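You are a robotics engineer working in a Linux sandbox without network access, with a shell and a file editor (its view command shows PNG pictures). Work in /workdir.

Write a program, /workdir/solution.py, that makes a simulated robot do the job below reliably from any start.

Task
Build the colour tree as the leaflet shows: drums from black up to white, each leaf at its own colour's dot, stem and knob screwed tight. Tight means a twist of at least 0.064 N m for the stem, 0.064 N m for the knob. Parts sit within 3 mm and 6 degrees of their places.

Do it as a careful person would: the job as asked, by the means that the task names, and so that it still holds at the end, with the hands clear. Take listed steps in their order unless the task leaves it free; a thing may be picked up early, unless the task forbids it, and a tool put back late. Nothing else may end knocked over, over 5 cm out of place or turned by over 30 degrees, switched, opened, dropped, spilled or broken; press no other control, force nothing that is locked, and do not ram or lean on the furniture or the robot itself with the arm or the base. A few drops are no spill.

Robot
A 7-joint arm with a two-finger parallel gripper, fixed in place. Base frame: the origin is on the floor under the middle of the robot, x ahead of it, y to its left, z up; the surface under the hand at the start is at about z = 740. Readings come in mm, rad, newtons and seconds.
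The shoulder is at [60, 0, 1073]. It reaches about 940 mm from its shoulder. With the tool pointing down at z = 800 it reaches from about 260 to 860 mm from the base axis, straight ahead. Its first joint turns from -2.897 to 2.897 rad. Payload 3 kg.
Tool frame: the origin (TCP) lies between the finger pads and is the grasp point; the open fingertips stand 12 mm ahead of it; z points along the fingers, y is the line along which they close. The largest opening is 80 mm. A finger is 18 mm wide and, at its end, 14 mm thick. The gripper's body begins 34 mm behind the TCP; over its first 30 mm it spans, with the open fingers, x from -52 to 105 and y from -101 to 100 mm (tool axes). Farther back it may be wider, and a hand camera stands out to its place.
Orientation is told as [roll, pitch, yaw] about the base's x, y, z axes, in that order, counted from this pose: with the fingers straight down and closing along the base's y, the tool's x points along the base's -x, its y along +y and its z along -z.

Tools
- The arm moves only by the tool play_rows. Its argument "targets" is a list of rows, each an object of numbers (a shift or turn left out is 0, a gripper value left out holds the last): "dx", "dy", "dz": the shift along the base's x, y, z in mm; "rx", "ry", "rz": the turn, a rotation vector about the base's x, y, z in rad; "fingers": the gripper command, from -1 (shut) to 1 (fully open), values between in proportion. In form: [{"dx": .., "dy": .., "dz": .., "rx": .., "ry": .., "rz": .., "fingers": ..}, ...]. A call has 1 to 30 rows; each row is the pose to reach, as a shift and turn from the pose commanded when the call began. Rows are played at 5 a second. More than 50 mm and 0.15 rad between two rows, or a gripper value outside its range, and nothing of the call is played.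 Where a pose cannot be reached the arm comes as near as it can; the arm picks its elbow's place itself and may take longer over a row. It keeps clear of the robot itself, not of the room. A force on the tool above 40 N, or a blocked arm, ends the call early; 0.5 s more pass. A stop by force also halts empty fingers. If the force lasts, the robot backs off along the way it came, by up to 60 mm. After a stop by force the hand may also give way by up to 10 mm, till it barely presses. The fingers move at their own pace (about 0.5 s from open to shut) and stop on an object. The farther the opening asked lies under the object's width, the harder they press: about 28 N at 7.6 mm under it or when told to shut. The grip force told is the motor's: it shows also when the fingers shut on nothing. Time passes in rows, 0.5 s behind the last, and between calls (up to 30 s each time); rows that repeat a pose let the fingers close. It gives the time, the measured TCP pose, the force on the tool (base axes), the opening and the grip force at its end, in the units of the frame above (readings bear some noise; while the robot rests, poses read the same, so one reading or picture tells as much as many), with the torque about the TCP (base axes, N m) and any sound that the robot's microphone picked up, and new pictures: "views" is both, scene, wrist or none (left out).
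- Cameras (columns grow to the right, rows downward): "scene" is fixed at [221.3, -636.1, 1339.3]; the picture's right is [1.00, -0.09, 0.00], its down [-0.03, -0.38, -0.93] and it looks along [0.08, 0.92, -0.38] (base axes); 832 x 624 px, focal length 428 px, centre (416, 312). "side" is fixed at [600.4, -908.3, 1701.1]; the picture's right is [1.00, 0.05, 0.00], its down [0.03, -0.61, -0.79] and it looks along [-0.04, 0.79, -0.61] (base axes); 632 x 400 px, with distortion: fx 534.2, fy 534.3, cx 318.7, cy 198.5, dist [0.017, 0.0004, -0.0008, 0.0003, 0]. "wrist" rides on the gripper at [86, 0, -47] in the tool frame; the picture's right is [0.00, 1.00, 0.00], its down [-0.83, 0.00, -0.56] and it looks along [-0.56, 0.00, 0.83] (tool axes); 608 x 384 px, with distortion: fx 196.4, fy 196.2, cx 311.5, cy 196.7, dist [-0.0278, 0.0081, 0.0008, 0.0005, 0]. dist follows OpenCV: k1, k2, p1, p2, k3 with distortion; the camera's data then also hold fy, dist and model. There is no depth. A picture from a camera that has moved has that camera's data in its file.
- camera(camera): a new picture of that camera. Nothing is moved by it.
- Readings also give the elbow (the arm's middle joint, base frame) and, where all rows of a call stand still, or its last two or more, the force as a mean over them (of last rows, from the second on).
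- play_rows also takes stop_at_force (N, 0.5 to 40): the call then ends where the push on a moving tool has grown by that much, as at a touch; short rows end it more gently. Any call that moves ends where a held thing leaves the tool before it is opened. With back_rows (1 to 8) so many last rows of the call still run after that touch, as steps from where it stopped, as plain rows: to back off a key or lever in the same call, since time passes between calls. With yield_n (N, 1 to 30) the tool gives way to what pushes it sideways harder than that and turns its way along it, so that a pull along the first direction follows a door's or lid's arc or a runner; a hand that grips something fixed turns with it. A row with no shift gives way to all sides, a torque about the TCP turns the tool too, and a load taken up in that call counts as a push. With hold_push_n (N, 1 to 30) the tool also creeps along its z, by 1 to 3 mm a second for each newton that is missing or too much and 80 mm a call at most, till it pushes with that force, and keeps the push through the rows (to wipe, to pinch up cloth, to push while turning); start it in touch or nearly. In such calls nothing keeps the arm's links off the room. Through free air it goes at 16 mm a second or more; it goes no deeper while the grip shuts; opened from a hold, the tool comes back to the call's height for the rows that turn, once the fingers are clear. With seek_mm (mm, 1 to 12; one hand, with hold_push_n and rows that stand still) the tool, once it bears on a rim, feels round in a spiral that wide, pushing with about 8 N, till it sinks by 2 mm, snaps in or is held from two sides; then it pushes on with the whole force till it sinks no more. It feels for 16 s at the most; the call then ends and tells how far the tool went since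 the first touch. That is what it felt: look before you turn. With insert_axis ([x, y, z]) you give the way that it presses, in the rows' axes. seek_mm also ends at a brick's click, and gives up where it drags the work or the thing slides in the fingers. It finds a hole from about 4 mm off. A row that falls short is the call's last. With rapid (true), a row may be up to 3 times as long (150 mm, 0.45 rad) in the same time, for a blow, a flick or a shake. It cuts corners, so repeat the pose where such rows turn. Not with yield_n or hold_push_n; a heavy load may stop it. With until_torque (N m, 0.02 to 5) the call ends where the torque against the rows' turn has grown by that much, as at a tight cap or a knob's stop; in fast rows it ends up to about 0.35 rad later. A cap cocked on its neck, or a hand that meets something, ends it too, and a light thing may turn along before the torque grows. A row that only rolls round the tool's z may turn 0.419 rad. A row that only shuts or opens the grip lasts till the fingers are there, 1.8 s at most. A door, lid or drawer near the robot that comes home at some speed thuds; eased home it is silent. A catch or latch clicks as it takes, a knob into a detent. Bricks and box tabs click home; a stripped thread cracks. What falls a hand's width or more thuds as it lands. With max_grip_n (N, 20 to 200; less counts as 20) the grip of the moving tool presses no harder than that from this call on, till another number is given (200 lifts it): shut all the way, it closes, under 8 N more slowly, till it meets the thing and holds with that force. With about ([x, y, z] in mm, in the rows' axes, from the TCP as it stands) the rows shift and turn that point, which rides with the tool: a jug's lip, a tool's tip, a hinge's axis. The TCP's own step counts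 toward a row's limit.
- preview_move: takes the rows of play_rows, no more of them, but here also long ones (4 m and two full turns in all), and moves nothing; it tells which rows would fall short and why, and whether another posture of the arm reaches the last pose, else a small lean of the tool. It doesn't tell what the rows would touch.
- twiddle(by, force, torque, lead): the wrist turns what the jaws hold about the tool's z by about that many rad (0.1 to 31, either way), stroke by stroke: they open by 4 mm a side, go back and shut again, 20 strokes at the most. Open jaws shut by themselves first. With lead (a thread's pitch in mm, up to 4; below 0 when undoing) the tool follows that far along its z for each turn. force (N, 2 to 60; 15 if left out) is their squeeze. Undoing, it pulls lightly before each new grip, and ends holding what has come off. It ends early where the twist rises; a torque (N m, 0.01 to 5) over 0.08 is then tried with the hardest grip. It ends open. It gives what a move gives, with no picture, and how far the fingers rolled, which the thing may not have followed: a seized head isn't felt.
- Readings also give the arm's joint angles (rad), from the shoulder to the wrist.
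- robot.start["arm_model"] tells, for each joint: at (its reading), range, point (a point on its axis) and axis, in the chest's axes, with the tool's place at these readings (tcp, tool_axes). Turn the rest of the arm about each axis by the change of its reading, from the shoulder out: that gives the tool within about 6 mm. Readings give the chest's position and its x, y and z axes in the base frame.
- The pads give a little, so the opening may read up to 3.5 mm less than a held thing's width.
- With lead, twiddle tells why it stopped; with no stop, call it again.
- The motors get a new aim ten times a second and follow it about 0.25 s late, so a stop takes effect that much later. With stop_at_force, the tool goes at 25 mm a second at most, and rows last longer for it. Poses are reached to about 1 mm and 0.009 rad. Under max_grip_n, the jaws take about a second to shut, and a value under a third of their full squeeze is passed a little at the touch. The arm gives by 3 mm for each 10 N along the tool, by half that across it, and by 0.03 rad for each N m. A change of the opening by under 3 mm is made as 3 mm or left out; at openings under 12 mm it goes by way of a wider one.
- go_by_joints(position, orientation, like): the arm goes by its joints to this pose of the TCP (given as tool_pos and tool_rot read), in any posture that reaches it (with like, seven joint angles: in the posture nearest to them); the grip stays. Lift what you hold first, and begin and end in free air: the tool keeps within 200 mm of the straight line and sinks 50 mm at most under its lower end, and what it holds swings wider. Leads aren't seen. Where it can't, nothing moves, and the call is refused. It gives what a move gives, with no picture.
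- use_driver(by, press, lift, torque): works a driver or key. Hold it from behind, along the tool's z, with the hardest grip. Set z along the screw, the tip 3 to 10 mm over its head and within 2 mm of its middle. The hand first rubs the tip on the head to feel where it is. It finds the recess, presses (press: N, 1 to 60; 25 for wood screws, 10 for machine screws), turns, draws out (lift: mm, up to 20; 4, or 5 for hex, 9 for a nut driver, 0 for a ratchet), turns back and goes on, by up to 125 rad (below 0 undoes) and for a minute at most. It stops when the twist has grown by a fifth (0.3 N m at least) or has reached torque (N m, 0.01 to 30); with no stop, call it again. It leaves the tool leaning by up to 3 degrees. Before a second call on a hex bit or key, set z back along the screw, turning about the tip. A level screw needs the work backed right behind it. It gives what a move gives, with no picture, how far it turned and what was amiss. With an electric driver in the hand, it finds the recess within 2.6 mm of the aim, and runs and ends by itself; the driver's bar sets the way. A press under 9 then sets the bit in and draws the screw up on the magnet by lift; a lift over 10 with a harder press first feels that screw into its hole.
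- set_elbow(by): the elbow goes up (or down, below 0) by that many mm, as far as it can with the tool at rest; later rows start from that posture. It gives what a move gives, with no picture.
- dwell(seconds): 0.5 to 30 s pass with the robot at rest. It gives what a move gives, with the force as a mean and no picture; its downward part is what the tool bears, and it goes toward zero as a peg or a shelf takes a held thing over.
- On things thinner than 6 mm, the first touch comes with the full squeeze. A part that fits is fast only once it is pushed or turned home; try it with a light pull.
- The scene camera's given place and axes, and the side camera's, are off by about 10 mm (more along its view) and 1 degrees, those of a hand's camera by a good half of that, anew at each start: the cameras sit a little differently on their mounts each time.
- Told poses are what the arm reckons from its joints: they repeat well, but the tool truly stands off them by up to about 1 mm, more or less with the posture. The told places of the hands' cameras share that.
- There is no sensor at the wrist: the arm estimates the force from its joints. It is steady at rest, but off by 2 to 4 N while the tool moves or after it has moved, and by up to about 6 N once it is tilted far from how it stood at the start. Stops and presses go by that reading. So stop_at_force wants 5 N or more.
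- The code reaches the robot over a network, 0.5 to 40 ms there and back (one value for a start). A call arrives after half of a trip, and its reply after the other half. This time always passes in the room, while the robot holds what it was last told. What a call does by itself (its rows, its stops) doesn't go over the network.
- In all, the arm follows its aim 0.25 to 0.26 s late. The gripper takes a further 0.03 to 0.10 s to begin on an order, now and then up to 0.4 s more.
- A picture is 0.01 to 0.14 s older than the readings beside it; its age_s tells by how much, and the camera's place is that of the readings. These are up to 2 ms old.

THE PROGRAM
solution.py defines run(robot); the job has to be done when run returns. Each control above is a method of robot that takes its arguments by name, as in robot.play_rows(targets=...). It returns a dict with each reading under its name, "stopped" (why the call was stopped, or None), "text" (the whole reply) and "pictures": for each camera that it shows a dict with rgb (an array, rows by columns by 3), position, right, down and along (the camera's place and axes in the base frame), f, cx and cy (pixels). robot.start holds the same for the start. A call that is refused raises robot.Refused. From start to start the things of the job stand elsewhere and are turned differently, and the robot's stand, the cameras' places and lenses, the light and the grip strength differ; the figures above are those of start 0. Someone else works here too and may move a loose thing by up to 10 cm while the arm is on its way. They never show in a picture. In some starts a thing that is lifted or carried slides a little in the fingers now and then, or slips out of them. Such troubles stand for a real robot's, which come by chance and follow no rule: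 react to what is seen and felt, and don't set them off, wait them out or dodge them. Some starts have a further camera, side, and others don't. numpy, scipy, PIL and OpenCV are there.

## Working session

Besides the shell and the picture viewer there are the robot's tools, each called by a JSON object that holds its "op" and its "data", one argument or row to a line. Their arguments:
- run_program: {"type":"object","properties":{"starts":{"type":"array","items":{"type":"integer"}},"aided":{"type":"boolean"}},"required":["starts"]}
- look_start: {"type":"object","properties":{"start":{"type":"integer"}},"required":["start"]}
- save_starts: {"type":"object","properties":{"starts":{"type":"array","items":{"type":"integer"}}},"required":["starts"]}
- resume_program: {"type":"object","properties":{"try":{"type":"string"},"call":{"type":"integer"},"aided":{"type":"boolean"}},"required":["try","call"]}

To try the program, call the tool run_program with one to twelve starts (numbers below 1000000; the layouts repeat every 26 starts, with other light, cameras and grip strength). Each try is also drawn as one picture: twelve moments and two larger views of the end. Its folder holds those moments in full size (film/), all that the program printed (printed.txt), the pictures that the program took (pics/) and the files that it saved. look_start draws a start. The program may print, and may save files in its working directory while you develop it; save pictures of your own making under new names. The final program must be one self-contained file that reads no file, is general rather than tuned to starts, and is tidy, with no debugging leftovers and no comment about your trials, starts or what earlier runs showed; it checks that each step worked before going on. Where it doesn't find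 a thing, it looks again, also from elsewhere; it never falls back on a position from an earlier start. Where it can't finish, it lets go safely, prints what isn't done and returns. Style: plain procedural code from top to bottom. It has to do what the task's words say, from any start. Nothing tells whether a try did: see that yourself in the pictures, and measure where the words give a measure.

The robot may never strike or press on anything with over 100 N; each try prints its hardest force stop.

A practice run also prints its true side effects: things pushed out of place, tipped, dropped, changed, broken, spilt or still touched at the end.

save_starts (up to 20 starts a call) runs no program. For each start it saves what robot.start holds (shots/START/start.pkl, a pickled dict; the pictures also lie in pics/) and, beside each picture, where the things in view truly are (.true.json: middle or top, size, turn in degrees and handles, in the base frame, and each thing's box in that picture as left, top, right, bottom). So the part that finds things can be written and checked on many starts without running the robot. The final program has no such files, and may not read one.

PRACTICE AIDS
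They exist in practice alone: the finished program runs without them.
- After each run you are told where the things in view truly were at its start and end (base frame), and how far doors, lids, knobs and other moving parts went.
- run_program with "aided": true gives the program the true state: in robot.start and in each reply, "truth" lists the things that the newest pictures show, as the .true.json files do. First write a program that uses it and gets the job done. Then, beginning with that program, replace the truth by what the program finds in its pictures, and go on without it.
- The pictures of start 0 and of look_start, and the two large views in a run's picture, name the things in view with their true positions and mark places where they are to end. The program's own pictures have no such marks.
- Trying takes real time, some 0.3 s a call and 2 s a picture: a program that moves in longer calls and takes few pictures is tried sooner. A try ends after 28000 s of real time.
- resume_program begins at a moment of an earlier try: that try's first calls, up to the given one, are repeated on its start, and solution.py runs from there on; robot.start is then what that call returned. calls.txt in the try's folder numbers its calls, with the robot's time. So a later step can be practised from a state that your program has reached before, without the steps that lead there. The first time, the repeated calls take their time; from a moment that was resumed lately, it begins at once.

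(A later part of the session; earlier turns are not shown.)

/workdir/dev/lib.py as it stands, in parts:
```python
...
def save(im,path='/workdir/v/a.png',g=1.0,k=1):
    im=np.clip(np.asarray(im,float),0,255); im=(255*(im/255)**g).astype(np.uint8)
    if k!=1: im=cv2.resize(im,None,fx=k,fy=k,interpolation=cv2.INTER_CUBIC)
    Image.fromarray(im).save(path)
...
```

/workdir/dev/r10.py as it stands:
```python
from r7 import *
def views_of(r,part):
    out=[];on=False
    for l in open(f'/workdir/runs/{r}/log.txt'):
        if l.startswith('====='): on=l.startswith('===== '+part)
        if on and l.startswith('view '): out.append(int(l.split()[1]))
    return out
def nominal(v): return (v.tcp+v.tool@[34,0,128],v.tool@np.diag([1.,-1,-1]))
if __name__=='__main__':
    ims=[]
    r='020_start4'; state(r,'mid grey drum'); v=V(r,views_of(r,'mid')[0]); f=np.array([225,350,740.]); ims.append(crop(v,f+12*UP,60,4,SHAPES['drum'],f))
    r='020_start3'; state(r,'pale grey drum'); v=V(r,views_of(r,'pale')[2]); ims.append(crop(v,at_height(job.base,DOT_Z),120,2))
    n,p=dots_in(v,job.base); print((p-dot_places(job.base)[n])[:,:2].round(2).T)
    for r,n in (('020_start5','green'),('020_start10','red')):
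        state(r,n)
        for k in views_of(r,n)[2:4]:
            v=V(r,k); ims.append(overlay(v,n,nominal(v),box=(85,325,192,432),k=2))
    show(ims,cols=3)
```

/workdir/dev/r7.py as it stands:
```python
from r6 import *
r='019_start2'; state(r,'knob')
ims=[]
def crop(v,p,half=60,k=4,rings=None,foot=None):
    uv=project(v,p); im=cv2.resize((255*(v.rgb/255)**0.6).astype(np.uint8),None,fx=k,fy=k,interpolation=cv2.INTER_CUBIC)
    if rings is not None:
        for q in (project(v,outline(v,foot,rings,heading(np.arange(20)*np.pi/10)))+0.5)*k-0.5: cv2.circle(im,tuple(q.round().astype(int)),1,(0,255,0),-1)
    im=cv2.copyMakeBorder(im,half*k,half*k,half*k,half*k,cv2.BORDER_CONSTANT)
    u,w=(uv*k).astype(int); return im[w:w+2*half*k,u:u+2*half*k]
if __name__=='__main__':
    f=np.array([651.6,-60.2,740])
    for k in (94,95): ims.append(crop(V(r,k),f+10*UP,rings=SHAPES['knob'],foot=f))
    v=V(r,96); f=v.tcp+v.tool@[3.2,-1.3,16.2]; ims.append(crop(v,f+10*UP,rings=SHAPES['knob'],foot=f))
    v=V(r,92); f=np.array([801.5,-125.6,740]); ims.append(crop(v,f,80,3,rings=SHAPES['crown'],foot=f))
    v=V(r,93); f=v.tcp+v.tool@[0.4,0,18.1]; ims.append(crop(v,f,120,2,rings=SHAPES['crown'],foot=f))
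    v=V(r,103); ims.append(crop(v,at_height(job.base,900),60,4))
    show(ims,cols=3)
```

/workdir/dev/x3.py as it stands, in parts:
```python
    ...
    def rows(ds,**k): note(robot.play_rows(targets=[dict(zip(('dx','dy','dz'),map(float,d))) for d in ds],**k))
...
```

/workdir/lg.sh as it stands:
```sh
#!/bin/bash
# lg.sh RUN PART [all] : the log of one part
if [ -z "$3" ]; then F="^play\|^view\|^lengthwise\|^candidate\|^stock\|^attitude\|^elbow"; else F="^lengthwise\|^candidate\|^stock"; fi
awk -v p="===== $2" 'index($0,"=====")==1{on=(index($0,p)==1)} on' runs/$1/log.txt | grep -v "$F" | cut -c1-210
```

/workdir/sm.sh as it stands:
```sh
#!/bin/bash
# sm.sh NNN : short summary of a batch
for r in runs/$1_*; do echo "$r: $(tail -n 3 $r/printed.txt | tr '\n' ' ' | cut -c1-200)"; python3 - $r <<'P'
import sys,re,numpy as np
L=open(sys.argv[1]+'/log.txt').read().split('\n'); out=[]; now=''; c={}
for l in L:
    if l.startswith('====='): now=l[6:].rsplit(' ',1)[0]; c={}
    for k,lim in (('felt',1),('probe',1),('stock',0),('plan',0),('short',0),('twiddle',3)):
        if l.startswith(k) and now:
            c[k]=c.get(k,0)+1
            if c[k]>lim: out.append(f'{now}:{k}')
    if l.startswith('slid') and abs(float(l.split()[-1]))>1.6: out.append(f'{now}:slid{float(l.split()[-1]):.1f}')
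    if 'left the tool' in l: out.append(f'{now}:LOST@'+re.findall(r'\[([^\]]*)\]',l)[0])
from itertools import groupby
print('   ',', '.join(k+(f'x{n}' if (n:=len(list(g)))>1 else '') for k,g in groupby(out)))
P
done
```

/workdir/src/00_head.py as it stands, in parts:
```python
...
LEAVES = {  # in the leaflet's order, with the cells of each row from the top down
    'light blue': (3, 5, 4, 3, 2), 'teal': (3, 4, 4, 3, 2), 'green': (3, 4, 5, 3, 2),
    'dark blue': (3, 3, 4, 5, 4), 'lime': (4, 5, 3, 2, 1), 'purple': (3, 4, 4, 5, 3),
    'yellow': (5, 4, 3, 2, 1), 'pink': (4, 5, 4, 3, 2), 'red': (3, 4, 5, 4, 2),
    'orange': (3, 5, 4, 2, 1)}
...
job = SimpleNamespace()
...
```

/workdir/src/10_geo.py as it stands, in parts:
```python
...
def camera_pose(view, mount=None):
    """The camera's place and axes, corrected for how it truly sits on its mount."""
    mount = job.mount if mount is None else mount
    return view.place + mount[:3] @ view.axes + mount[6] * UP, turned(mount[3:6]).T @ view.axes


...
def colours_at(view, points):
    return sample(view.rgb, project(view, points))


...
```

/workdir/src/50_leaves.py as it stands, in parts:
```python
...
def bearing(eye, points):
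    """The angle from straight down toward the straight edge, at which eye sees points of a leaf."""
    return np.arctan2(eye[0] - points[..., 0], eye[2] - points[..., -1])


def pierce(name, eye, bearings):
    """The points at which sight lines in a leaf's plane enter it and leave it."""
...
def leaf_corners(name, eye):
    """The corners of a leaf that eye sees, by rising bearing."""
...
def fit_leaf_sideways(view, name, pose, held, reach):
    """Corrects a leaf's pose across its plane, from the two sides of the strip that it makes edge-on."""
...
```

{"op": "run_program", "data": {
  "starts": [1,11,12,8],
  "aided": true
}}

```text
start 1: the program ran to its end; ended at 671 s after 328 calls; force stops 0; side effects: tree leaf7 is still touched; picture: runs/022_start1/film.png
truly, at the start (base frame, mm): red colour leaf middle [751.0, 128.0, 813.0], turned -120.0 degrees; orange colour leaf middle [463.0, 595.0, 813.0], turned -137.0 degrees; yellow colour leaf middle [816.0, 90.0, 813.0], turned -120.0 degrees; lime colour leaf middle [541.0, 512.0, 813.0], turned -137.0 degrees; green colour leaf middle [437.0, 623.0, 813.0], turned -137.0 degrees; teal colour leaf middle [788.0, 116.0, 813.0], turned -120.0 degrees; light blue colour leaf middle [515.0, 539.0, 813.0], turned -137.0 degrees; dark blue colour leaf middle [849.0, 70.0, 813.0], turned -120.0 degrees; purple colour leaf middle [718.0, 147.0, 813.0], turned -120.0 degrees; pink colour leaf middle [489.0, 567.0, 813.0], turned -137.0 degrees; black drum middle [670.0, 61.0, 752.0], turned -51.0 degrees; dark grey drum middle [416.0, 413.0, 752.0], turned -11.0 degrees; mid grey drum middle [295.0, 448.0, 752.0], turned 116.0 degrees; pale grey drum middle [589.0, 16.0, 752.0],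 turned 132.0 degrees; white drum middle [308.0, 307.0, 752.0], turned -84.0 degrees; crown disc middle [500.0, 154.0, 747.0], turned 136.0 degrees
truly, at the end (base frame, mm): red colour leaf middle [738.0, 133.0, 813.0], turned -126.0 degrees; orange colour leaf middle [463.0, 595.0, 813.0], turned -137.0 degrees; yellow colour leaf middle [800.0, 89.0, 813.0], turned -126.0 degrees; lime colour leaf middle [541.0, 512.0, 813.0], turned -137.0 degrees; green colour leaf middle [658.0, 321.0, 817.0], turned 9.0 degrees; teal colour leaf middle [632.0, 353.0, 817.0], turned 45.0 degrees; light blue colour leaf middle [607.0, 374.0, 817.0], turned 81.0 degrees; dark blue colour leaf middle [559.0, 381.0, 844.0], turned 117.0 degrees; purple colour leaf middle [706.0, 155.0, 813.0], turned -126.0 degrees; pink colour leaf middle [489.0, 567.0, 813.0], turned -137.0 degrees; black drum middle [594.0, 312.0, 776.0], turned -12.0 degrees; dark grey drum middle [594.0, 311.0, 800.0], turned -29.0 degrees; mid grey drum middle [594.0, 311.0, 824.0], turned 85.0 degrees; pale grey drum middle [594.0, 311.0, 848.0], turned 161.0 degrees; white drum middle [593.0, 312.0, 872.0], turned -109.0 degrees; crown disc middle [500.0, 154.0, 747.0], turned 136.0 degrees
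FAILED dark blue 670.6

start 11: the program ran to its end; ended at 1078 s after 477 calls; force stops 1, the hardest at 40 N; side effects: none; picture: runs/022_start11/film.png
truly, at the start (base frame, mm): red colour leaf middle [749.0, 168.0, 813.0], turned -147.0 degrees; orange colour leaf middle [382.0, 585.0, 813.0], turned -140.0 degrees; yellow colour leaf middle [790.0, 104.0, 813.0], turned -147.0 degrees; lime colour leaf middle [456.0, 498.0, 813.0], turned -140.0 degrees; green colour leaf middle [358.0, 613.0, 813.0], turned -140.0 degrees; teal colour leaf middle [777.0, 141.0, 813.0], turned -147.0 degrees; light blue colour leaf middle [432.0, 527.0, 813.0], turned -140.0 degrees; dark blue colour leaf middle [811.0, 72.0, 813.0], turned -147.0 degrees; purple colour leaf middle [728.0, 200.0, 813.0], turned -147.0 degrees; pink colour leaf middle [407.0, 556.0, 813.0], turned -140.0 degrees; black drum middle [588.0, -44.0, 752.0], turned 8.0 degrees; dark grey drum middle [364.0, 201.0, 752.0], turned -2.0 degrees; mid grey drum middle [143.0, 477.0, 752.0], turned -32.0 degrees; pale grey drum middle [483.0, 148.0, 752.0], turned 129.0 degrees; white drum middle [273.0, 419.0, 752.0], turned 86.0 degrees; crown disc middle [569.0, 88.0, 747.0], turned 37.0 degrees
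truly, at the end (base frame, mm): red colour leaf middle [472.0, 264.0, 817.0], turned -137.0 degrees; orange colour leaf middle [504.0, 245.0, 817.0], turned -101.0 degrees; yellow colour leaf middle [544.0, 249.0, 817.0], turned -65.0 degrees; lime colour leaf middle [575.0, 275.0, 817.0], turned -29.0 degrees; green colour leaf middle [584.0, 317.0, 817.0], turned 7.0 degrees; teal colour leaf middle [561.0, 348.0, 817.0], turned 43.0 degrees; light blue colour leaf middle [531.0, 372.0, 817.0], turned 79.0 degrees; dark blue colour leaf middle [491.0, 368.0, 817.0], turned 115.0 degrees; purple colour leaf middle [460.0, 338.0, 817.0], turned 151.0 degrees; pink colour leaf middle [455.0, 298.0, 817.0], turned -173.0 degrees; black drum middle [519.0, 308.0, 776.0], turned 44.0 degrees; dark grey drum middle [519.0, 308.0, 800.0], turned -3.0 degrees; mid grey drum middle [519.0, 308.0, 824.0], turned -79.0 degrees; pale grey drum middle [519.0, 308.0, 848.0], turned 140.0 degrees; white drum middle [519.0, 309.0, 871.0], turned 57.0 degrees; crown disc middle [519.0, 309.0, 890.0], turned 78.0 degrees
done

start 12: the program ran to its end; ended at 1050 s after 464 calls; force stops 0; side effects: none; picture: runs/022_start12/film.png
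truly, at the start (base frame, mm): red colour leaf middle [658.0, 238.0, 813.0], turned -106.0 degrees; orange colour leaf middle [314.0, 546.0, 813.0], turned -126.0 degrees; yellow colour leaf middle [731.0, 217.0, 813.0], turned -106.0 degrees; lime colour leaf middle [406.0, 480.0, 813.0], turned -126.0 degrees; green colour leaf middle [283.0, 568.0, 813.0], turned -126.0 degrees; teal colour leaf middle [697.0, 236.0, 813.0], turned -106.0 degrees; light blue colour leaf middle [376.0, 502.0, 813.0], turned -126.0 degrees; dark blue colour leaf middle [768.0, 207.0, 813.0], turned -106.0 degrees; purple colour leaf middle [622.0, 248.0, 813.0], turned -106.0 degrees; pink colour leaf middle [345.0, 524.0, 813.0], turned -126.0 degrees; black drum middle [443.0, 123.0, 752.0], turned 119.0 degrees; dark grey drum middle [303.0, 273.0, 752.0], turned -58.0 degrees; mid grey drum middle [123.0, 542.0, 752.0], turned 126.0 degrees; pale grey drum middle [546.0, 144.0, 752.0], turned -149.0 degrees; white drum middle [215.0, 407.0, 752.0], turned 39.0 degrees; crown disc middle [660.0, 48.0, 747.0], turned -8.0 degrees
truly, at the end (base frame, mm): red colour leaf middle [441.0, 296.0, 817.0], turned -138.0 degrees; orange colour leaf middle [473.0, 279.0, 817.0], turned -102.0 degrees; yellow colour leaf middle [513.0, 283.0, 817.0], turned -66.0 degrees; lime colour leaf middle [541.0, 308.0, 817.0], turned -30.0 degrees; green colour leaf middle [551.0, 346.0, 817.0], turned 6.0 degrees; teal colour leaf middle [528.0, 380.0, 817.0], turned 42.0 degrees; light blue colour leaf middle [496.0, 406.0, 817.0], turned 78.0 degrees; dark blue colour leaf middle [461.0, 402.0, 817.0], turned 114.0 degrees; purple colour leaf middle [428.0, 372.0, 817.0], turned 150.0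 degrees; pink colour leaf middle [422.0, 332.0, 817.0], turned -174.0 degrees; black drum middle [486.0, 342.0, 776.0], turned 141.0 degrees; dark grey drum middle [486.0, 342.0, 800.0], turned -67.0 degrees; mid grey drum middle [486.0, 342.0, 824.0], turned 65.0 degrees; pale grey drum middle [487.0, 342.0, 848.0], turned -127.0 degrees; white drum middle [486.0, 342.0, 871.0], turned 8.0 degrees; crown disc middle [486.0, 342.0, 890.0], turned 78.0 degrees
done

start 8: the program ran to its end; ended at 1115 s after 531 calls; force stops 0; side effects: none; picture: runs/022_start8/film.png
truly, at the start (base frame, mm): red colour leaf middle [830.0, 170.0, 813.0], turned -150.0 degrees; orange colour leaf middle [482.0, 554.0, 813.0], turned -132.0 degrees; yellow colour leaf middle [868.0, 105.0, 813.0], turned -150.0 degrees; lime colour leaf middle [567.0, 477.0, 813.0], turned -132.0 degrees; green colour leaf middle [454.0, 579.0, 813.0], turned -132.0 degrees; teal colour leaf middle [857.0, 142.0, 813.0], turned -150.0 degrees; light blue colour leaf middle [539.0, 503.0, 813.0], turned -132.0 degrees; dark blue colour leaf middle [887.0, 72.0, 813.0], turned -150.0 degrees; purple colour leaf middle [811.0, 203.0, 813.0], turned -150.0 degrees; pink colour leaf middle [511.0, 528.0, 813.0], turned -132.0 degrees; black drum middle [731.0, 68.0, 752.0], turned 55.0 degrees; dark grey drum middle [440.0, 300.0, 752.0], turned 58.0 degrees; mid grey drum middle [480.0, 371.0, 752.0], turned 108.0 degrees; pale grey drum middle [604.0, 133.0, 752.0], turned 170.0 degrees; white drum middle [380.0, 465.0, 752.0], turned -73.0 degrees; crown disc middle [801.0, -60.0, 747.0], turned -159.0 degrees
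truly, at the end (base frame, mm): red colour leaf middle [617.0, 267.0, 817.0], turned -136.0 degrees; orange colour leaf middle [650.0, 248.0, 817.0], turned -100.0 degrees; yellow colour leaf middle [693.0, 253.0, 817.0], turned -64.0 degrees; lime colour leaf middle [722.0, 281.0, 817.0], turned -28.0 degrees; green colour leaf middle [727.0, 321.0, 817.0], turned 8.0 degrees; teal colour leaf middle [707.0, 350.0, 817.0], turned 44.0 degrees; light blue colour leaf middle [672.0, 375.0, 817.0], turned 80.0 degrees; dark blue colour leaf middle [637.0, 372.0, 817.0], turned 116.0 degrees; purple colour leaf middle [606.0, 342.0, 817.0], turned 152.0 degrees; pink colour leaf middle [601.0, 300.0, 817.0], turned -172.0 degrees; black drum middle [663.0, 312.0, 776.0], turned 71.0 degrees; dark grey drum middle [664.0, 312.0, 800.0], turned 44.0 degrees; mid grey drum middle [664.0, 312.0, 824.0], turned 90.0 degrees; pale grey drum middle [664.0, 312.0, 848.0], turned -179.0 degrees; white drum middle [664.0, 311.0, 871.0], turned -90.0 degrees; crown disc middle [664.0, 312.0, 890.0], turned -139.0 degrees
done
```

```bash
cd /workdir; ./sm.sh 022
```

```text
runs/022_start1: FAILED dark blue 670.6 
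    black drum:felt, dark grey drum:LOST@415.1 412.8 783. , dark grey drum:stock, pale grey drum:felt, dark blue:plan
runs/022_start11: done 
    stem:felt, black drum:felt, dark grey drum:feltx4, mid grey drum:feltx2, pale grey drum:felt, white drum:feltx6, light blue:slid6.3, teal:slid6.4, green:slid3.7, lime:slid6.6, purple:slid2.2, yellow:slid5.3, orange:slid2.2, crown:feltx2, knob:felt
runs/022_start12: done 
    stem:felt, black drum:felt, dark grey drum:feltx4, mid grey drum:felt, pale grey drum:felt, white drum:felt, lime:slid4.5, purple:slid3.1
runs/022_start8: done 
    black drum:felt, pale grey drum:felt, light blue:slid4.5, teal:plan, teal:slid3.0, lime:slid8.9, pink:slid2.5, pink:probe, red:plan
```

```bash
cd /workdir && ./lg.sh 022_start1 "dark blue" all | tail -n 34 | grep -v "^view\|^base"| head -16 | cut -c1-200; echo; grep -n "above\|40 N\|blocked" runs/022_start11/log.txt | cut -c1-250; ./lg.sh 022_start11 "dark grey" | grep -v "^base"|cut -c1-130; ./lg.sh 022_start11 "white" | grep -v "^base"|cut -c1-130;  ./lg.sh 022_start12 "dark grey" | grep -v "^base"|cut -c1-130
```

```text
play [556.6 369.3 957.1] [-1.1   -0.002 -0.004] err [-0.195 -0.022 -0.2  ] F [0.6, -0.5, -1.5] 3.6  t 647.3 q3 -0.098
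true dark blue [555.0, 371.0, 895.0] [ 27.9  -0.4 128.6] tilt 5 yaw 117.0 [825.0, 966.0]
in hand dark blue [ 34.193  -1.22  128.3  ] 0.547
play [556.8 385.5 914.4] [-1.094 -0.154  0.004] err [ 0.823 -0.063  0.431] F [0.1, -1.7, -0.3] 3.6  t 648.7 q3 -0.138
play [556.1 385.4 887.8] [-1.103 -0.147 -0.003] err [ 0.123 -0.163 -0.169] F [0.9, 0.6, 1.0] 3.6  t 650.6 q3 -0.133
play [555.8 385.  905.4] [-1.103 -0.147 -0.005] err [-0.3 -0.4 -0.4] F [-0.4, -0.7, -2.0] 3.6  t 652.0 q3 -0.134
play [556.7 369.6 957. ] [-1.1    0.006 -0.002] err [ 0.337  0.185 -0.3  ] F [0.7, -0.2, -1.3] 3.6  t 653.5 q3 -0.087
true dark blue [555.0, 372.0, 895.0] [ 28.   -0.3 128.5] tilt 5 yaw 117.0 [825.0, 965.0]
in hand dark blue [ 34.193  -0.96  128.3  ] 0.543
play [556.4 385.1 913.9] [-1.098 -0.147  0.003] err [ 0.432 -0.38  -0.069] F [1.0, -0.5, -0.8] 3.6  t 654.9 q3 -0.129
play [556.2 385.6 888. ] [-1.096 -0.147  0.003] err [0.232 0.12  0.031] F [0.3, -0.9, 1.5] 3.6  t 656.9 q3 -0.127
play [556.  385.5 906.4] [-1.096 -0.147  0.005] err [-0.2 -0.1  0.4] F [0.9, -0.1, -1.8] 3.6  t 658.2 q3 -0.127
play [556.2 369.4 956.8] [-1.101 -0.002 -0.004] err [-0.169  0.067 -0.5  ] F [-0.5, 0.2, -1.6] 3.6  t 659.7 q3 -0.084
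true dark blue [555.0, 371.0, 895.0] [ 27.6  -0.1 128.3] tilt 5 yaw 117.0 [825.0, 965.0]
in hand dark blue [ 34.193  -1.18  128.3  ] 0.555
play [556.  386.3 914. ] [-1.1   -0.15  -0.002] err [-0.242  0.469  0.031] F [0.3, -0.4, 0.0] 3.6  t 661.2 q3 -0.122

771:twiddle | time_s: 972.0; tool_pos: [519.4, 307.8, 918.7]; ft_force: [0.7, -0.2, 0.9]; mean force: [0.69, -0.11, 0.83]; wrist_torque: [0.03, 0.08, 0.0]; opening: 45.0; grip_force: 0.1; stops so far: 1, the hardest at 40 N; fingers rolled: 17.977; 
772:twiddle | time_s: 1033.8; tool_pos: [519.3, 307.9, 916.4]; ft_force: [0.5, 0.4, 0.5]; mean force: [0.54, 0.55, 0.48]; wrist_torque: [-0.02, -0.01, 0.02]; opening: 44.6; grip_force: 0.2; stops so far: 1, the hardest at 40 N; fingers rolled: 15.708
773:twiddle | time_s: 1068.6; tool_pos: [519.5, 308.1, 916.3]; ft_force: [-0.2, -0.4, 0.9]; mean force: [-0.27, -0.43, 0.92]; wrist_torque: [0.03, -0.09, -0.05]; opening: 44.3; grip_force: 0.1; stops so far: 1, the hardest at 40 N; fingers rolled: 3.
===== dark grey drum 266.9
true dark grey drum [364.0, 201.0, 752.0] [ -2.3  -0.7 202.9] tilt 0 yaw -2.0 [740.0, 764.0]
sight dark grey drum [363.423 199.563 740.   ] [ 0.8 -0.3  0. ] 0.357
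true dark grey drum [364.0, 201.0, 752.0] [-1.6 -0.3 42.3] tilt 0 yaw -2.0 [740.0, 764.0]
sight dark grey drum [364.023 200.163 740.   ] [0.6 0.6 0. ] 0.37
held dark grey drum [-0.371  0.    18.2  ] 38.8
true dark grey drum [520.0, 309.0, 942.0] [-0.6  0.3  6.5] tilt 0 yaw -1.0 [930.0, 955.0]
slid dark grey drum 0.302
in hand dark grey drum [-2.51  -0.517 18.508] [-0.37  -0.    18.501] 0.255
felt dark grey drum 0 897.781 [1.8, 0.8, 1.7] True
felt dark grey drum 0 897.717 [-0.1, -0.1, 1.1] True
felt dark grey drum 0 897.597 [0.8, -0.5, 1.4] True
true dark grey drum [517.0, 307.0, 942.0] [0.  0.3 6.5] tilt 0 yaw -1.0 [930.0, 955.0]
slid dark grey drum -0.225
in hand dark grey drum [-1.661 -0.156 18.293] [-2.509 -0.517 18.283] 0.337
felt dark grey drum 0 897.81 [0.6, -0.5, 1.9] True
felt dark grey drum 0 870.711 [2.2, 3.9, 1.2] True
===== white drum 398.9
true white drum [273.0, 419.0, 752.0] [  0.9  -0.8 203.4] tilt 0 yaw 86.0 [740.0, 764.0]
sight white drum [272.623 418.063 740.   ] [ 0.3 -1.3  0. ] 0.56
true white drum [273.0, 419.0, 752.0] [-0.5 -0.6 42. ] tilt 0 yaw 86.0 [740.0, 764.0]
sight white drum [272.923 419.263 740.   ] [0.3 1.2 0. ] 0.509
held white drum [ 0.143 -0.    18.1  ] 38.8
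true white drum [519.0, 309.0, 942.0] [0.8 0.7 5.8] tilt 0 yaw 57.0 [930.0, 954.0]
slid white drum 0.1
in hand white drum [-2.362  0.112 18.192] [ 0.143 -0.    18.2  ] 0.232
felt white drum 0 897.801 [-0.8, 0.6, 2.2] True
felt white drum 0 897.818 [0.8, -0.4, 2.2] True
felt white drum 0 897.813 [0.4, 0.9, 2.3] True
true white drum [517.0, 306.0, 942.0] [0.5 0.4 5.7] tilt 0 yaw 57.0 [930.0, 954.0]
slid white drum -0.091
in hand white drum [-2.405 -0.201 18.099] [-2.362  0.112 18.101] 0.244
felt white drum 0 897.907 [-0.5, -0.8, 3.0] True
felt white drum 0 897.902 [-0.5, 1.3, 2.2] True
felt white drum 0 897.889 [1.7, 0.5, 2.4] True
true white drum [517.0, 306.0, 942.0] [0.2 0.7 5.8] tilt 0 yaw 58.0 [930.0, 954.0]
slid white drum -0.086
in hand white drum [-0.976 -0.013 18.021] [-2.406 -0.201 18.013] 0.276
felt white drum 1.5 861.882 [0.9, 0.8, 0.6] False
===== dark grey drum 271.4
true dark grey drum [303.0, 273.0, 752.0] [ -3.   -1.5 203.2] tilt 0 yaw -58.0 [740.0, 764.0]
sight dark grey drum [301.997 272.236 740.   ] [ 0.6 -0.1  0. ] 0.464
true dark grey drum [303.0, 273.0, 752.0] [-0.4 -1.4 41.8] tilt 0 yaw -58.0 [740.0, 764.0]
sight dark grey drum [302.197 273.036 740.   ] [0.2 0.8 0. ] 0.458
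held dark grey drum [-0.045  0.    17.699] 39.0
true dark grey drum [485.0, 342.0, 942.0] [0.7 0.4 5.4] tilt 0 yaw -67.0 [930.0, 954.0]
slid dark grey drum 0.301
in hand dark grey drum [-1.668  0.513 18.005] [-0.044 -0.    18.   ] 0.262
felt dark grey drum 0 897.689 [0.9, 0.6, 3.5] True
felt dark grey drum 0 897.503 [0.0, -0.4, 2.4] True
felt dark grey drum 0 897.494 [-2.5, 0.9, 2.2] True
true dark grey drum [484.0, 340.0, 942.0] [ 0.4 -0.2  5.6] tilt 0 yaw -67.0 [930.0, 954.0]
slid dark grey drum -0.205
in hand dark grey drum [-1.338  0.815 17.803] [-1.668  0.513 17.8  ] 0.374
felt dark grey drum 0 897.799 [-0.1, 2.9, 2.4] True
felt dark grey drum 0 888.192 [0.1, 4.9, 3.2] True
```

```bash
cd /workdir && ./lg.sh 022_start1 "dark blue" all | grep -v "^view\|^base" | awk '/^leaf dark blue/{p=1} p' | head -22 | cut -c1-170; grep -n "stops so far\|stopped in" runs/022_start11/log.txt | grep -v "changed by" | head -5| cut -c1-220; ./lg.sh 022_start11 knob all | grep -v "^view\|^base" | sed -n '12,34p' | cut -c1-170; grep -h "^true" runs/022*/log.txt | grep -v "tilt 0" | cut -c1-120 | head -20
```

```text
leaf dark blue [856.112 102.581  -2.198] [ 3.003  4.238 -6.268] 0.525 3.071 dark blue
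play [832.5  71.6 954.9] [0.929 0.003 0.003] err [ 0.   0.1 -0.1] F [-0.7, -0.3, -2.1] 29.6  t 622.0 q3 0.023
play [835.9  75.  954.6] [ 0.937 -0.009 -0.   ] err [-0.261 -0.05  -0.4  ] F [-1.5, -0.5, 0.0] 29.6  t 623.2 q3 0.026
play [836.4  75.  915.2] [ 0.946  0.    -0.003] err [ 0.239 -0.05   0.2  ] F [1.2, -0.4, 1.2] 29.6  t 624.7 q3 0.024
true dark blue [831.0, 68.0, 813.0] [ 34.3   0.6 168.7] tilt 0 yaw -126.0 [746.0, 879.0]
leaf dark blue [855.554 102.491  -2.195] [-0.558 -0.09   0.003] 0.556 2.987 dark blue
play [836.2  74.8 895.8] [ 0.946  0.002 -0.003] err [ 0.516 -0.101 -0.2  ] F [0.7, -1.4, 0.4] 19.7  t 626.0 q3 0.026
play [835.6  75.1 874.2] [ 0.946  0.    -0.003] err [-0.084  0.199  0.2  ] F [0.4, -1.3, 1.6] 19.7  t 627.9 q3 0.026
play [835.6  75.1 902.7] [ 0.946  0.    -0.003] err [-0.084  0.199  0.7  ] F [-0.1, 0.0, -2.4] 3.4  t 630.3 q3 0.028
play [ 823.    73.8 1017.1] [ 0.95  -0.063 -0.077] err [ 0.119 -0.068  0.039] F [1.8, 0.4, -1.9] 3.4  t 633.0 q3 0.035
play [ 823.2   73.7 1037.3] [ 0.948 -0.063 -0.077] err [ 0.2 -0.1 -0. ] F [1.3, 0.2, -2.1] 3.4  t 634.0 q3 0.037
play [ 555.3  366.9 1037.5] [-1.091  0.002  0.004] err [-0.291  0.118  0.2  ] F [0.8, -1.8, -1.0] 3.4  t 637.9 q3 -0.059
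play [ 555.4  366.9 1037.4] [-1.1   -0.003 -0.002] err [-0.191  0.118  0.1  ] F [0.9, -2.6, -1.0] 3.6  t 639.0 q3 -0.059
true dark blue [554.0, 369.0, 975.0] [ 28.2  -0.2 128.9] tilt 6 yaw 117.0 [905.0, 1046.0]
play [555.7 369.  957. ] [-1.1   -0.003 -0.002] err [ 0.128  0.028 -0.3  ] F [0.3, -0.5, -0.1] 3.6  t 641.0 q3 -0.105
true dark blue [554.0, 371.0, 895.0] [ 28.2  -0.5 128.5] tilt 5 yaw 117.0 [825.0, 966.0]
in hand dark blue [ 34.193  -1.48  128.3  ] 0.558
play [557.  385.5 913.8] [-1.096 -0.152  0.005] err [ 0.594  0.03  -0.169] F [1.2, -0.3, 0.4] 3.6  t 642.5 q3 -0.145
play [556.4 385.8 887.9] [-1.103 -0.152  0.004] err [-0.006  0.33  -0.069] F [0.3, -1.2, 1.8] 3.6  t 644.4 q3 -0.143
play [556.  385.4 906.2] [-1.103 -0.152  0.005] err [-0.4 -0.4  0.3] F [1.3, -0.7, -2.8] 3.6  t 645.8 q3 -0.145
play [556.6 369.3 957.1] [-1.1   -0.002 -0.004] err [-0.195 -0.022 -0.2  ] F [0.6, -0.5, -1.5] 3.6  t 647.3 q3 -0.098
true dark blue [555.0, 371.0, 895.0] [ 27.9  -0.4 128.6] tilt 5 yaw 117.0 [825.0, 966.0]
771:twiddle | time_s: 972.0; tool_pos: [519.4, 307.8, 918.7]; ft_force: [0.7, -0.2, 0.9]; mean force: [0.69, -0.11, 0.83]; wrist_torque: [0.03, 0.08, 0.0]; opening: 45.0; grip_force: 0.1; stops so far: 1, the hardest at 
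772:twiddle | time_s: 1033.8; tool_pos: [519.3, 307.9, 916.4]; ft_force: [0.5, 0.4, 0.5]; mean force: [0.54, 0.55, 0.48]; wrist_torque: [-0.02, -0.01, 0.02]; opening: 44.6; grip_force: 0.2; stops so far: 1, the hardest a
773:twiddle | time_s: 1068.6; tool_pos: [519.5, 308.1, 916.3]; ft_force: [-0.2, -0.4, 0.9]; mean force: [-0.27, -0.43, 0.92]; wrist_torque: [0.03, -0.09, -0.05]; opening: 44.3; grip_force: 0.1; stops so far: 1, the harde
play [672.8  30.7 954.4] [ 0.574  0.002 -0.   ] err [ 0.1 -0.5 -0.6] F [-0.2, -0.9, 0.1] 28.5  t 891.1 q3 -0.089
attitude [1.115 0.    0.   ] 26.659 248.97
play [672.2  30.7 964.9] [ 0.574  0.002 -0.   ] err [-0.6  0.  -0.1] F [1.4, -0.3, -0.5] 28.5  t 891.8 q3 -0.089
play [520.  308.3 965. ] [1.117 0.004 0.004] err [ 0.575 -0.421  0.   ] F [-1.2, -0.6, 1.8] 28.5  t 894.7 q3 0.18
play [519.3 308.7 948.3] [ 1.117  0.002 -0.007] err [-0.125 -0.021  0.199] F [1.6, -0.7, 0.0] 28.5  t 896.6 q3 0.178
play [519.4 308.8 946.6] [ 1.117  0.002 -0.007] err [-0.025  0.079  0.499] F [0.6, -0.6, 2.7] 28.5  t 897.7 q3 0.178
play [511.  312.5 941.8] [1.117 0.002 0.002] err [ 0.615 -0.483 -0.301] F [1.0, 0.7, 1.6] 28.5  t 898.7 q3 0.185
play [510.8 313.1 925.7] [ 1.116 -0.005  0.003] err [0.415 0.117 5.599] F [-1.4, -2.0, 3.2] 28.5 stopped in row 6: the force on the tool changed by as much a t 900.5 q3 0
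slid knob -0.4
play [510.1 313.  930.1] [1.115 0.004 0.003] err [-0.285  0.019  0.399] F [0.5, -0.7, 0.3] 28.5  t 901.2 q3 0.185
in hand knob [-0.133 -0.446 15.904] [-0.137  0.001 15.901] 0.263
play [518.4 308.5 930.1] [ 1.117  0.002 -0.005] err [-0.566 -0.283  0.396] F [0.8, 1.2, -0.5] 28.5  t 902.3 q3 0.178
play [518.8 308.  925.1] [ 1.115  0.002 -0.005] err [-0.166 -0.783 11.196] F [-0.2, -1.2, 0.9] 28.5 stopped in row 4: the force on the tool changed by as much a t 903.6 q
felt knob 0 909.198 [-0.2, -1.2, 0.9] True
play [519.4 308.2 923.5] [ 1.117 -0.     0.003] err [ 0.434 -0.583  0.898] F [-1.0, -4.9, 2.0] 28.5  t 908.0 q3 0.185
play [519.5 308.  922.3] [ 1.117 -0.     0.003] err [ 0.534 -0.783  8.396] F [-0.8, -1.3, 0.5] 28.5 stopped in row 2: the force on the tool changed by as much a t 908.9 q
felt knob 0 906.395 [-0.8, -1.3, 0.5] True
twiddle | time_s: 972.0; tool_pos: [519.4, 307.8, 918.7]; ft_force: [0.7, -0.2, 0.9]; mean force: [0.69, -0.11, 0.83]; wrist_torque: [0.03, 0.08, 0.0]; opening: 45.0; gri
twiddle | time_s: 1033.8; tool_pos: [519.3, 307.9, 916.4]; ft_force: [0.5, 0.4, 0.5]; mean force: [0.54, 0.55, 0.48]; wrist_torque: [-0.02, -0.01, 0.02]; opening: 44.6; g
twiddle | time_s: 1068.6; tool_pos: [519.5, 308.1, 916.3]; ft_force: [-0.2, -0.4, 0.9]; mean force: [-0.27, -0.43, 0.92]; wrist_torque: [0.03, -0.09, -0.05]; opening: 44.
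play [519.5 307.9 936.4] [2.183 0.01  0.004] err [ 0.  -0.2  0.1] F [0.1, -0.2, -1.6] 54.2  t 1070.6 q3 0.473
play [519.7 308.  955. ] [2.183 0.01  0.004] err [0.2 0.1 0. ] F [0.2, 1.0, 0.4] 54.2  t 1071.3 q3 0.482
play [ 519.7  307.9 1075.2] [2.185 0.011 0.003] err [ 0.  -0.1  0.2] F [-0.3, 1.0, -1.5] 54.2  t 1072.4 q3 0.494
true mid grey drum [593.0, 311.0, 941.0] [ 0.6 -0.1  6.3] tilt 1 yaw 85.0 [929.0, 954.0]
true white drum [592.0, 310.0, 942.0] [ 1.4 -0.4  6.6] tilt 1 yaw -109.0 [930.0, 954.0]
true dark blue [554.0, 369.0, 975.0] [ 28.2  -0.2 128.9] tilt 6 yaw 117.0 [905.0, 1046.0]
true dark blue [554.0, 371.0, 895.0] [ 28.2  -0.5 128.5] tilt 5 yaw 117.0 [825.0, 966.0]
true dark blue [555.0, 371.0, 895.0] [ 27.9  -0.4 128.6] tilt 5 yaw 117.0 [825.0, 966.0]
true dark blue [555.0, 372.0, 895.0] [ 28.   -0.3 128.5] tilt 5 yaw 117.0 [825.0, 965.0]
true dark blue [555.0, 371.0, 895.0] [ 27.6  -0.1 128.3] tilt 5 yaw 117.0 [825.0, 965.0]
true dark blue [556.0, 372.0, 895.0] [ 28.    0.4 128.4] tilt 5 yaw 117.0 [825.0, 965.0]
true dark blue [559.0, 381.0, 844.0] [ 28.6   0.2 128.4] tilt 14 yaw 117.0 [769.0, 919.0]
true black drum [523.0, 309.0, 943.0] [0.8 0.6 5.7] tilt 1 yaw 47.0 [930.0, 955.0]
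true mid grey drum [520.0, 309.0, 942.0] [0.3 0.3 6. ] tilt 1 yaw -78.0 [930.0, 954.0]
true pale grey drum [519.0, 310.0, 942.0] [-0.2  0.5  5.6] tilt 1 yaw 144.0 [929.0, 954.0]
true teal [562.0, 362.0, 968.0] [ 34.6  -0.8 134.8] tilt 1 yaw 44.0 [901.0, 1035.0]
true teal [564.0, 363.0, 888.0] [ 34.8  -0.5 134.7] tilt 1 yaw 44.0 [821.0, 955.0]
true lime [555.0, 311.0, 971.0] [ 35.7  -0.1 132.9] tilt 1 yaw -30.0 [904.0, 1039.0]
true lime [556.0, 310.0, 890.0] [ 35.1  -0.2 132.9] tilt 1 yaw -30.0 [823.0, 958.0]
true teal [706.0, 364.0, 971.0] [ 34.4  -0.7 132.3] tilt 2 yaw 44.0 [903.0, 1039.0]
true teal [709.0, 365.0, 891.0] [ 35.1  -0.2 132.1] tilt 2 yaw 44.0 [823.0, 959.0]
true lime [733.0, 284.0, 966.0] [ 34.1   0.4 137.4] tilt 1 yaw -28.0 [899.0, 1033.0]
true lime [736.0, 282.0, 886.0] [ 34.4  -0.3 137.5] tilt 1 yaw -28.0 [818.0, 953.0]
```

```bash
cd /workdir/dev && cat > h1.py <<'E'
from r10 import *
import re,lib
lib.trace=lambda *a:None
def held_cases(runs):
    out=[]
    for r in runs:
        k=0;last=None
        for l in open(f'/workdir/runs/{r}/log.txt'):
            if l.startswith('view '): k=int(l.split()[1]); last=None
            if l.startswith('true'): last=l
            if l.startswith('in hand') and last:
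                n=l[8:l.index('[')].strip()
                if n in LEAVES and n in last:
                    q=np.array(re.findall(r'\[([^\]]*)\]',last)[1].split(),float); tilt=int(last.split('tilt')[1].split()[0])
                    out.append((r,k,n,q,tilt))
    return out
def strip(v,name,pose,B):
    corner,axes=pose; eye=(camera_pose(v)[0]-corner)@axes; cs=leaf_corners(name,eye); ends=bearing(eye,cs[[0,-1]])
    near=pierce(name,eye,np.clip(B,ends[0]+0.002,ends[1]-0.002))[0]; depth=np.minimum(np.linalg.norm((near-eye)[:,::2],axis=1),250)
    P=eye*[1,0,1]-depth[:,None]*np.stack([np.sin(B),0*B,np.cos(B)],-1)
    P=corner+(P[:,None]+np.outer(np.linspace(-1,1,5),[0,1,0]))@axes.T
    return colours_at(v,P).mean(1),bearing(eye,cs),cs
if __name__=='__main__':
    runs=['020_start5','020_start10','021_start9','021_start7','022_start11','022_start12','022_start8','022_start1']
    C=held_cases(runs); B=np.arange(0.12,1.2,0.0008); rows=[]
    for n in LEAVES:
        seen=set()
        for r,k,m,q,tilt in C[::-1]:
            if m!=n or r in seen: continue
            seen.add(r); v=V(r,k); job.mount=np.r_[v.mount,0][:7]
            pose=(v.tcp+v.tool@[34,0,q[2]],v.tool@np.diag([1.,-1,-1])); pose=fit_leaf_sideways(v,n,pose,True,4.)[0]
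            line,b,cs=strip(v,n,pose,B); im=np.tile(255*(line/255)**0.7,(15,1,1)); im[:4]=0
            for x in b:
                i=int((x-B[0])/0.0008); im[:6,max(i-1,0):i+1]=255
            rows.append(im)
    save(np.concatenate(rows))
E
python3 h1.py
```

```text
(no output)
```

View /workdir/v/a.png

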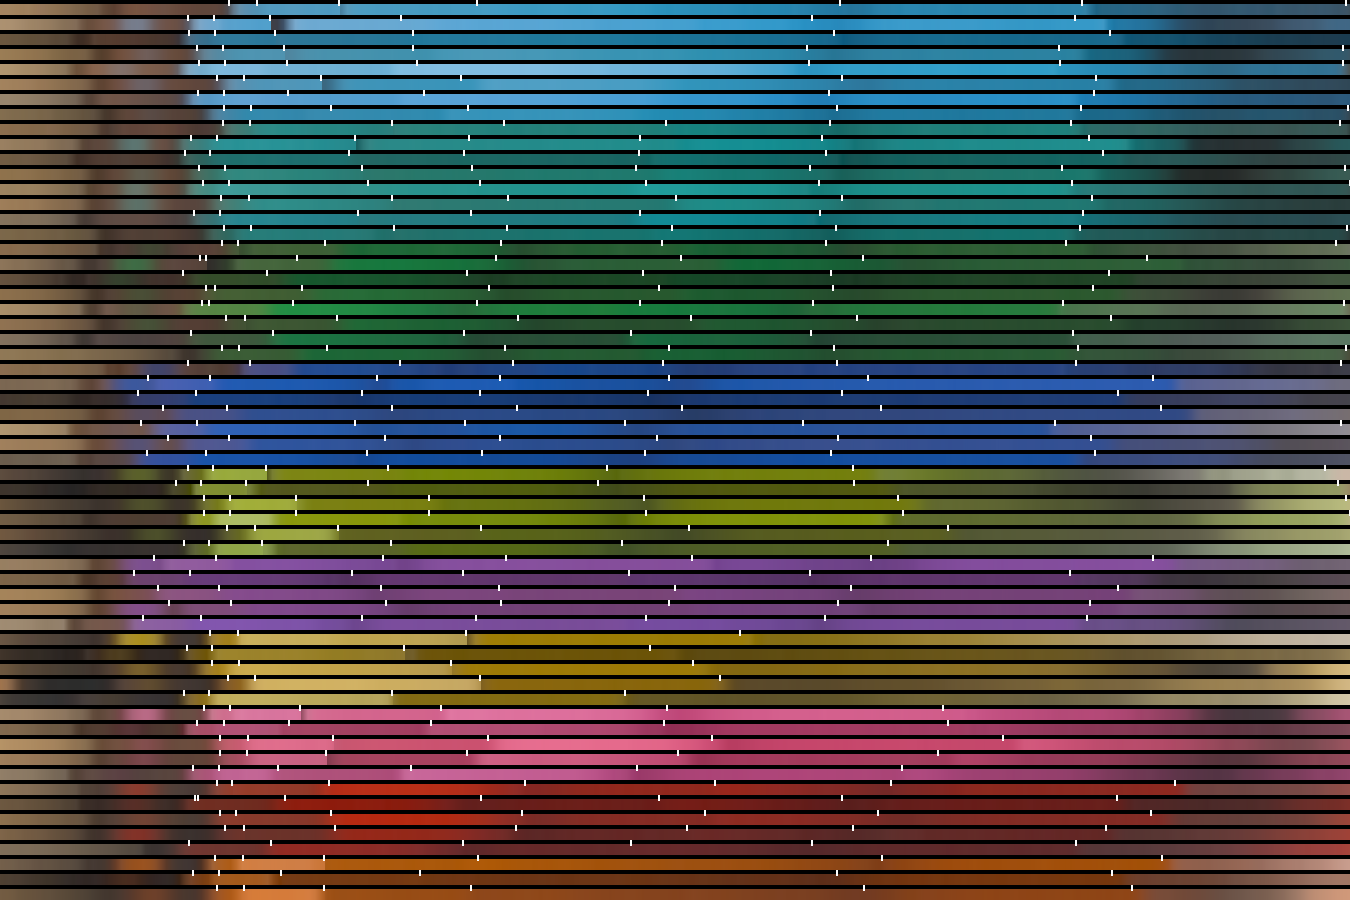

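```bash
cd /workdir/dev && cat > h2.py <<'E'
from h1 import *
def end_shift(v,name,pose,debug=False):
    corner,axes=pose; eye=(camera_pose(v)[0]-corner)@axes; end=leaf_corners(name,eye)[0]
    ticks=np.arange(-20,26,0.25)
    P=np.array([end[0],0,end[1]])+np.outer(-ticks,[1,0,0])
    left,mid,right=(np.log(colours_at(v,corner+(P[:,None]+np.outer(side+np.array([-0.7,0,0.7]),[0,1,0]))@axes.T).mean(1)+10) for side in (-5,0,5))
    def d(a):
        return np.linalg.norm(a-0.6*a.mean(1,keepdims=True),axis=1)
    p=np.minimum(d(mid-left),d(mid-right)); p=np.minimum(p,d(mid-(left+right)/2))
    ph=np.clip(p/P0,0,1)
    sc=np.cumsum((ph-0.5)[::-1])[::-1]
    if debug: return ticks,np.exp([left,mid,right])-10,ph,ticks[sc.argmax()]
    return -ticks[sc.argmax()]
P0=0.2
if __name__=='__main__':
    runs=sys.argv[2:]; back=int(sys.argv[1])
    C=held_cases(runs); rows=[]; res=[]; seen=set()
    for r,k,n,q,tilt in C:
        if (r,n) in seen: continue
        seen.add((r,n)); v=V(r,k-back); job.mount=np.r_[v.mount,0][:7]
        pose=(v.tcp+v.tool@[34,0,q[2]],v.tool@np.diag([1.,-1,-1])); pose=fit_leaf_sideways(v,n,pose,True,4.)[0]
        t,cols,ph,e=end_shift(v,n,pose,True); res.append((r,n,-e,q[0]-34,tilt))
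        im=np.concatenate([np.repeat(255*(np.clip(cols,0,255)/255)**0.7,6,0),np.tile(255*ph[None,:,None],(6,1,3)),np.zeros((5,len(t),3))]); im[18:,np.argmin(abs(t-e))]=(255,0,0); im[24:,80]=255
        rows.append(np.pad(im,((0,0),(0,8),(0,0))))
    for r in runs: print(r,' '.join('%s:%.1f(%.1f)'%(n[:3],e,x) for rr,n,e,x,_ in res if rr==r))
    while len(rows)%4: rows.append(rows[0]*0)
    save(np.concatenate([np.concatenate(rows[i::4]) for i in range(4)],1),k=2)
E
python3 h2.py 1 021_start9 021_start7 022_start11 022_start12 022_start8 022_start1
```

```text
021_start9 lig:1.8(-0.6) tea:12.5(0.4) gre:6.0(-0.7) dar:17.0(-1.2) lim:-25.8(0.7) pur:9.8(0.0) yel:10.8(0.7) pin:-25.8(0.6) red:19.2(1.0)
021_start7 lig:12.5(1.7) tea:16.2(1.4) gre:12.0(2.3) dar:8.2(-3.4) lim:14.8(1.5)
022_start11 lig:2.8(0.9) tea:2.5(0.8) gre:1.5(0.5) dar:0.5(0.6) lim:2.5(0.0) pur:1.5(1.7) yel:4.0(-0.1) pin:2.0(0.1) red:3.0(0.0) ora:3.8(-0.2)
022_start12 lig:4.5(1.3) tea:2.0(1.8) gre:2.8(0.5) dar:2.0(1.3) lim:3.0(1.1) pur:2.0(0.5) yel:1.5(0.5) pin:3.2(0.6) red:3.2(0.0) ora:2.8(1.2)
022_start8 lig:1.2(-0.1) tea:3.0(1.1) gre:20.0(-2.4) dar:14.2(0.1) lim:20.0(0.4) pur:14.0(-1.2) yel:20.0(-0.7) pin:20.0(-0.6) red:2.2(0.3) ora:20.0(-0.3)
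022_start1 lig:6.8(-0.3) tea:2.0(0.5) gre:-0.0(0.3) dar:0.8(-5.8)
```

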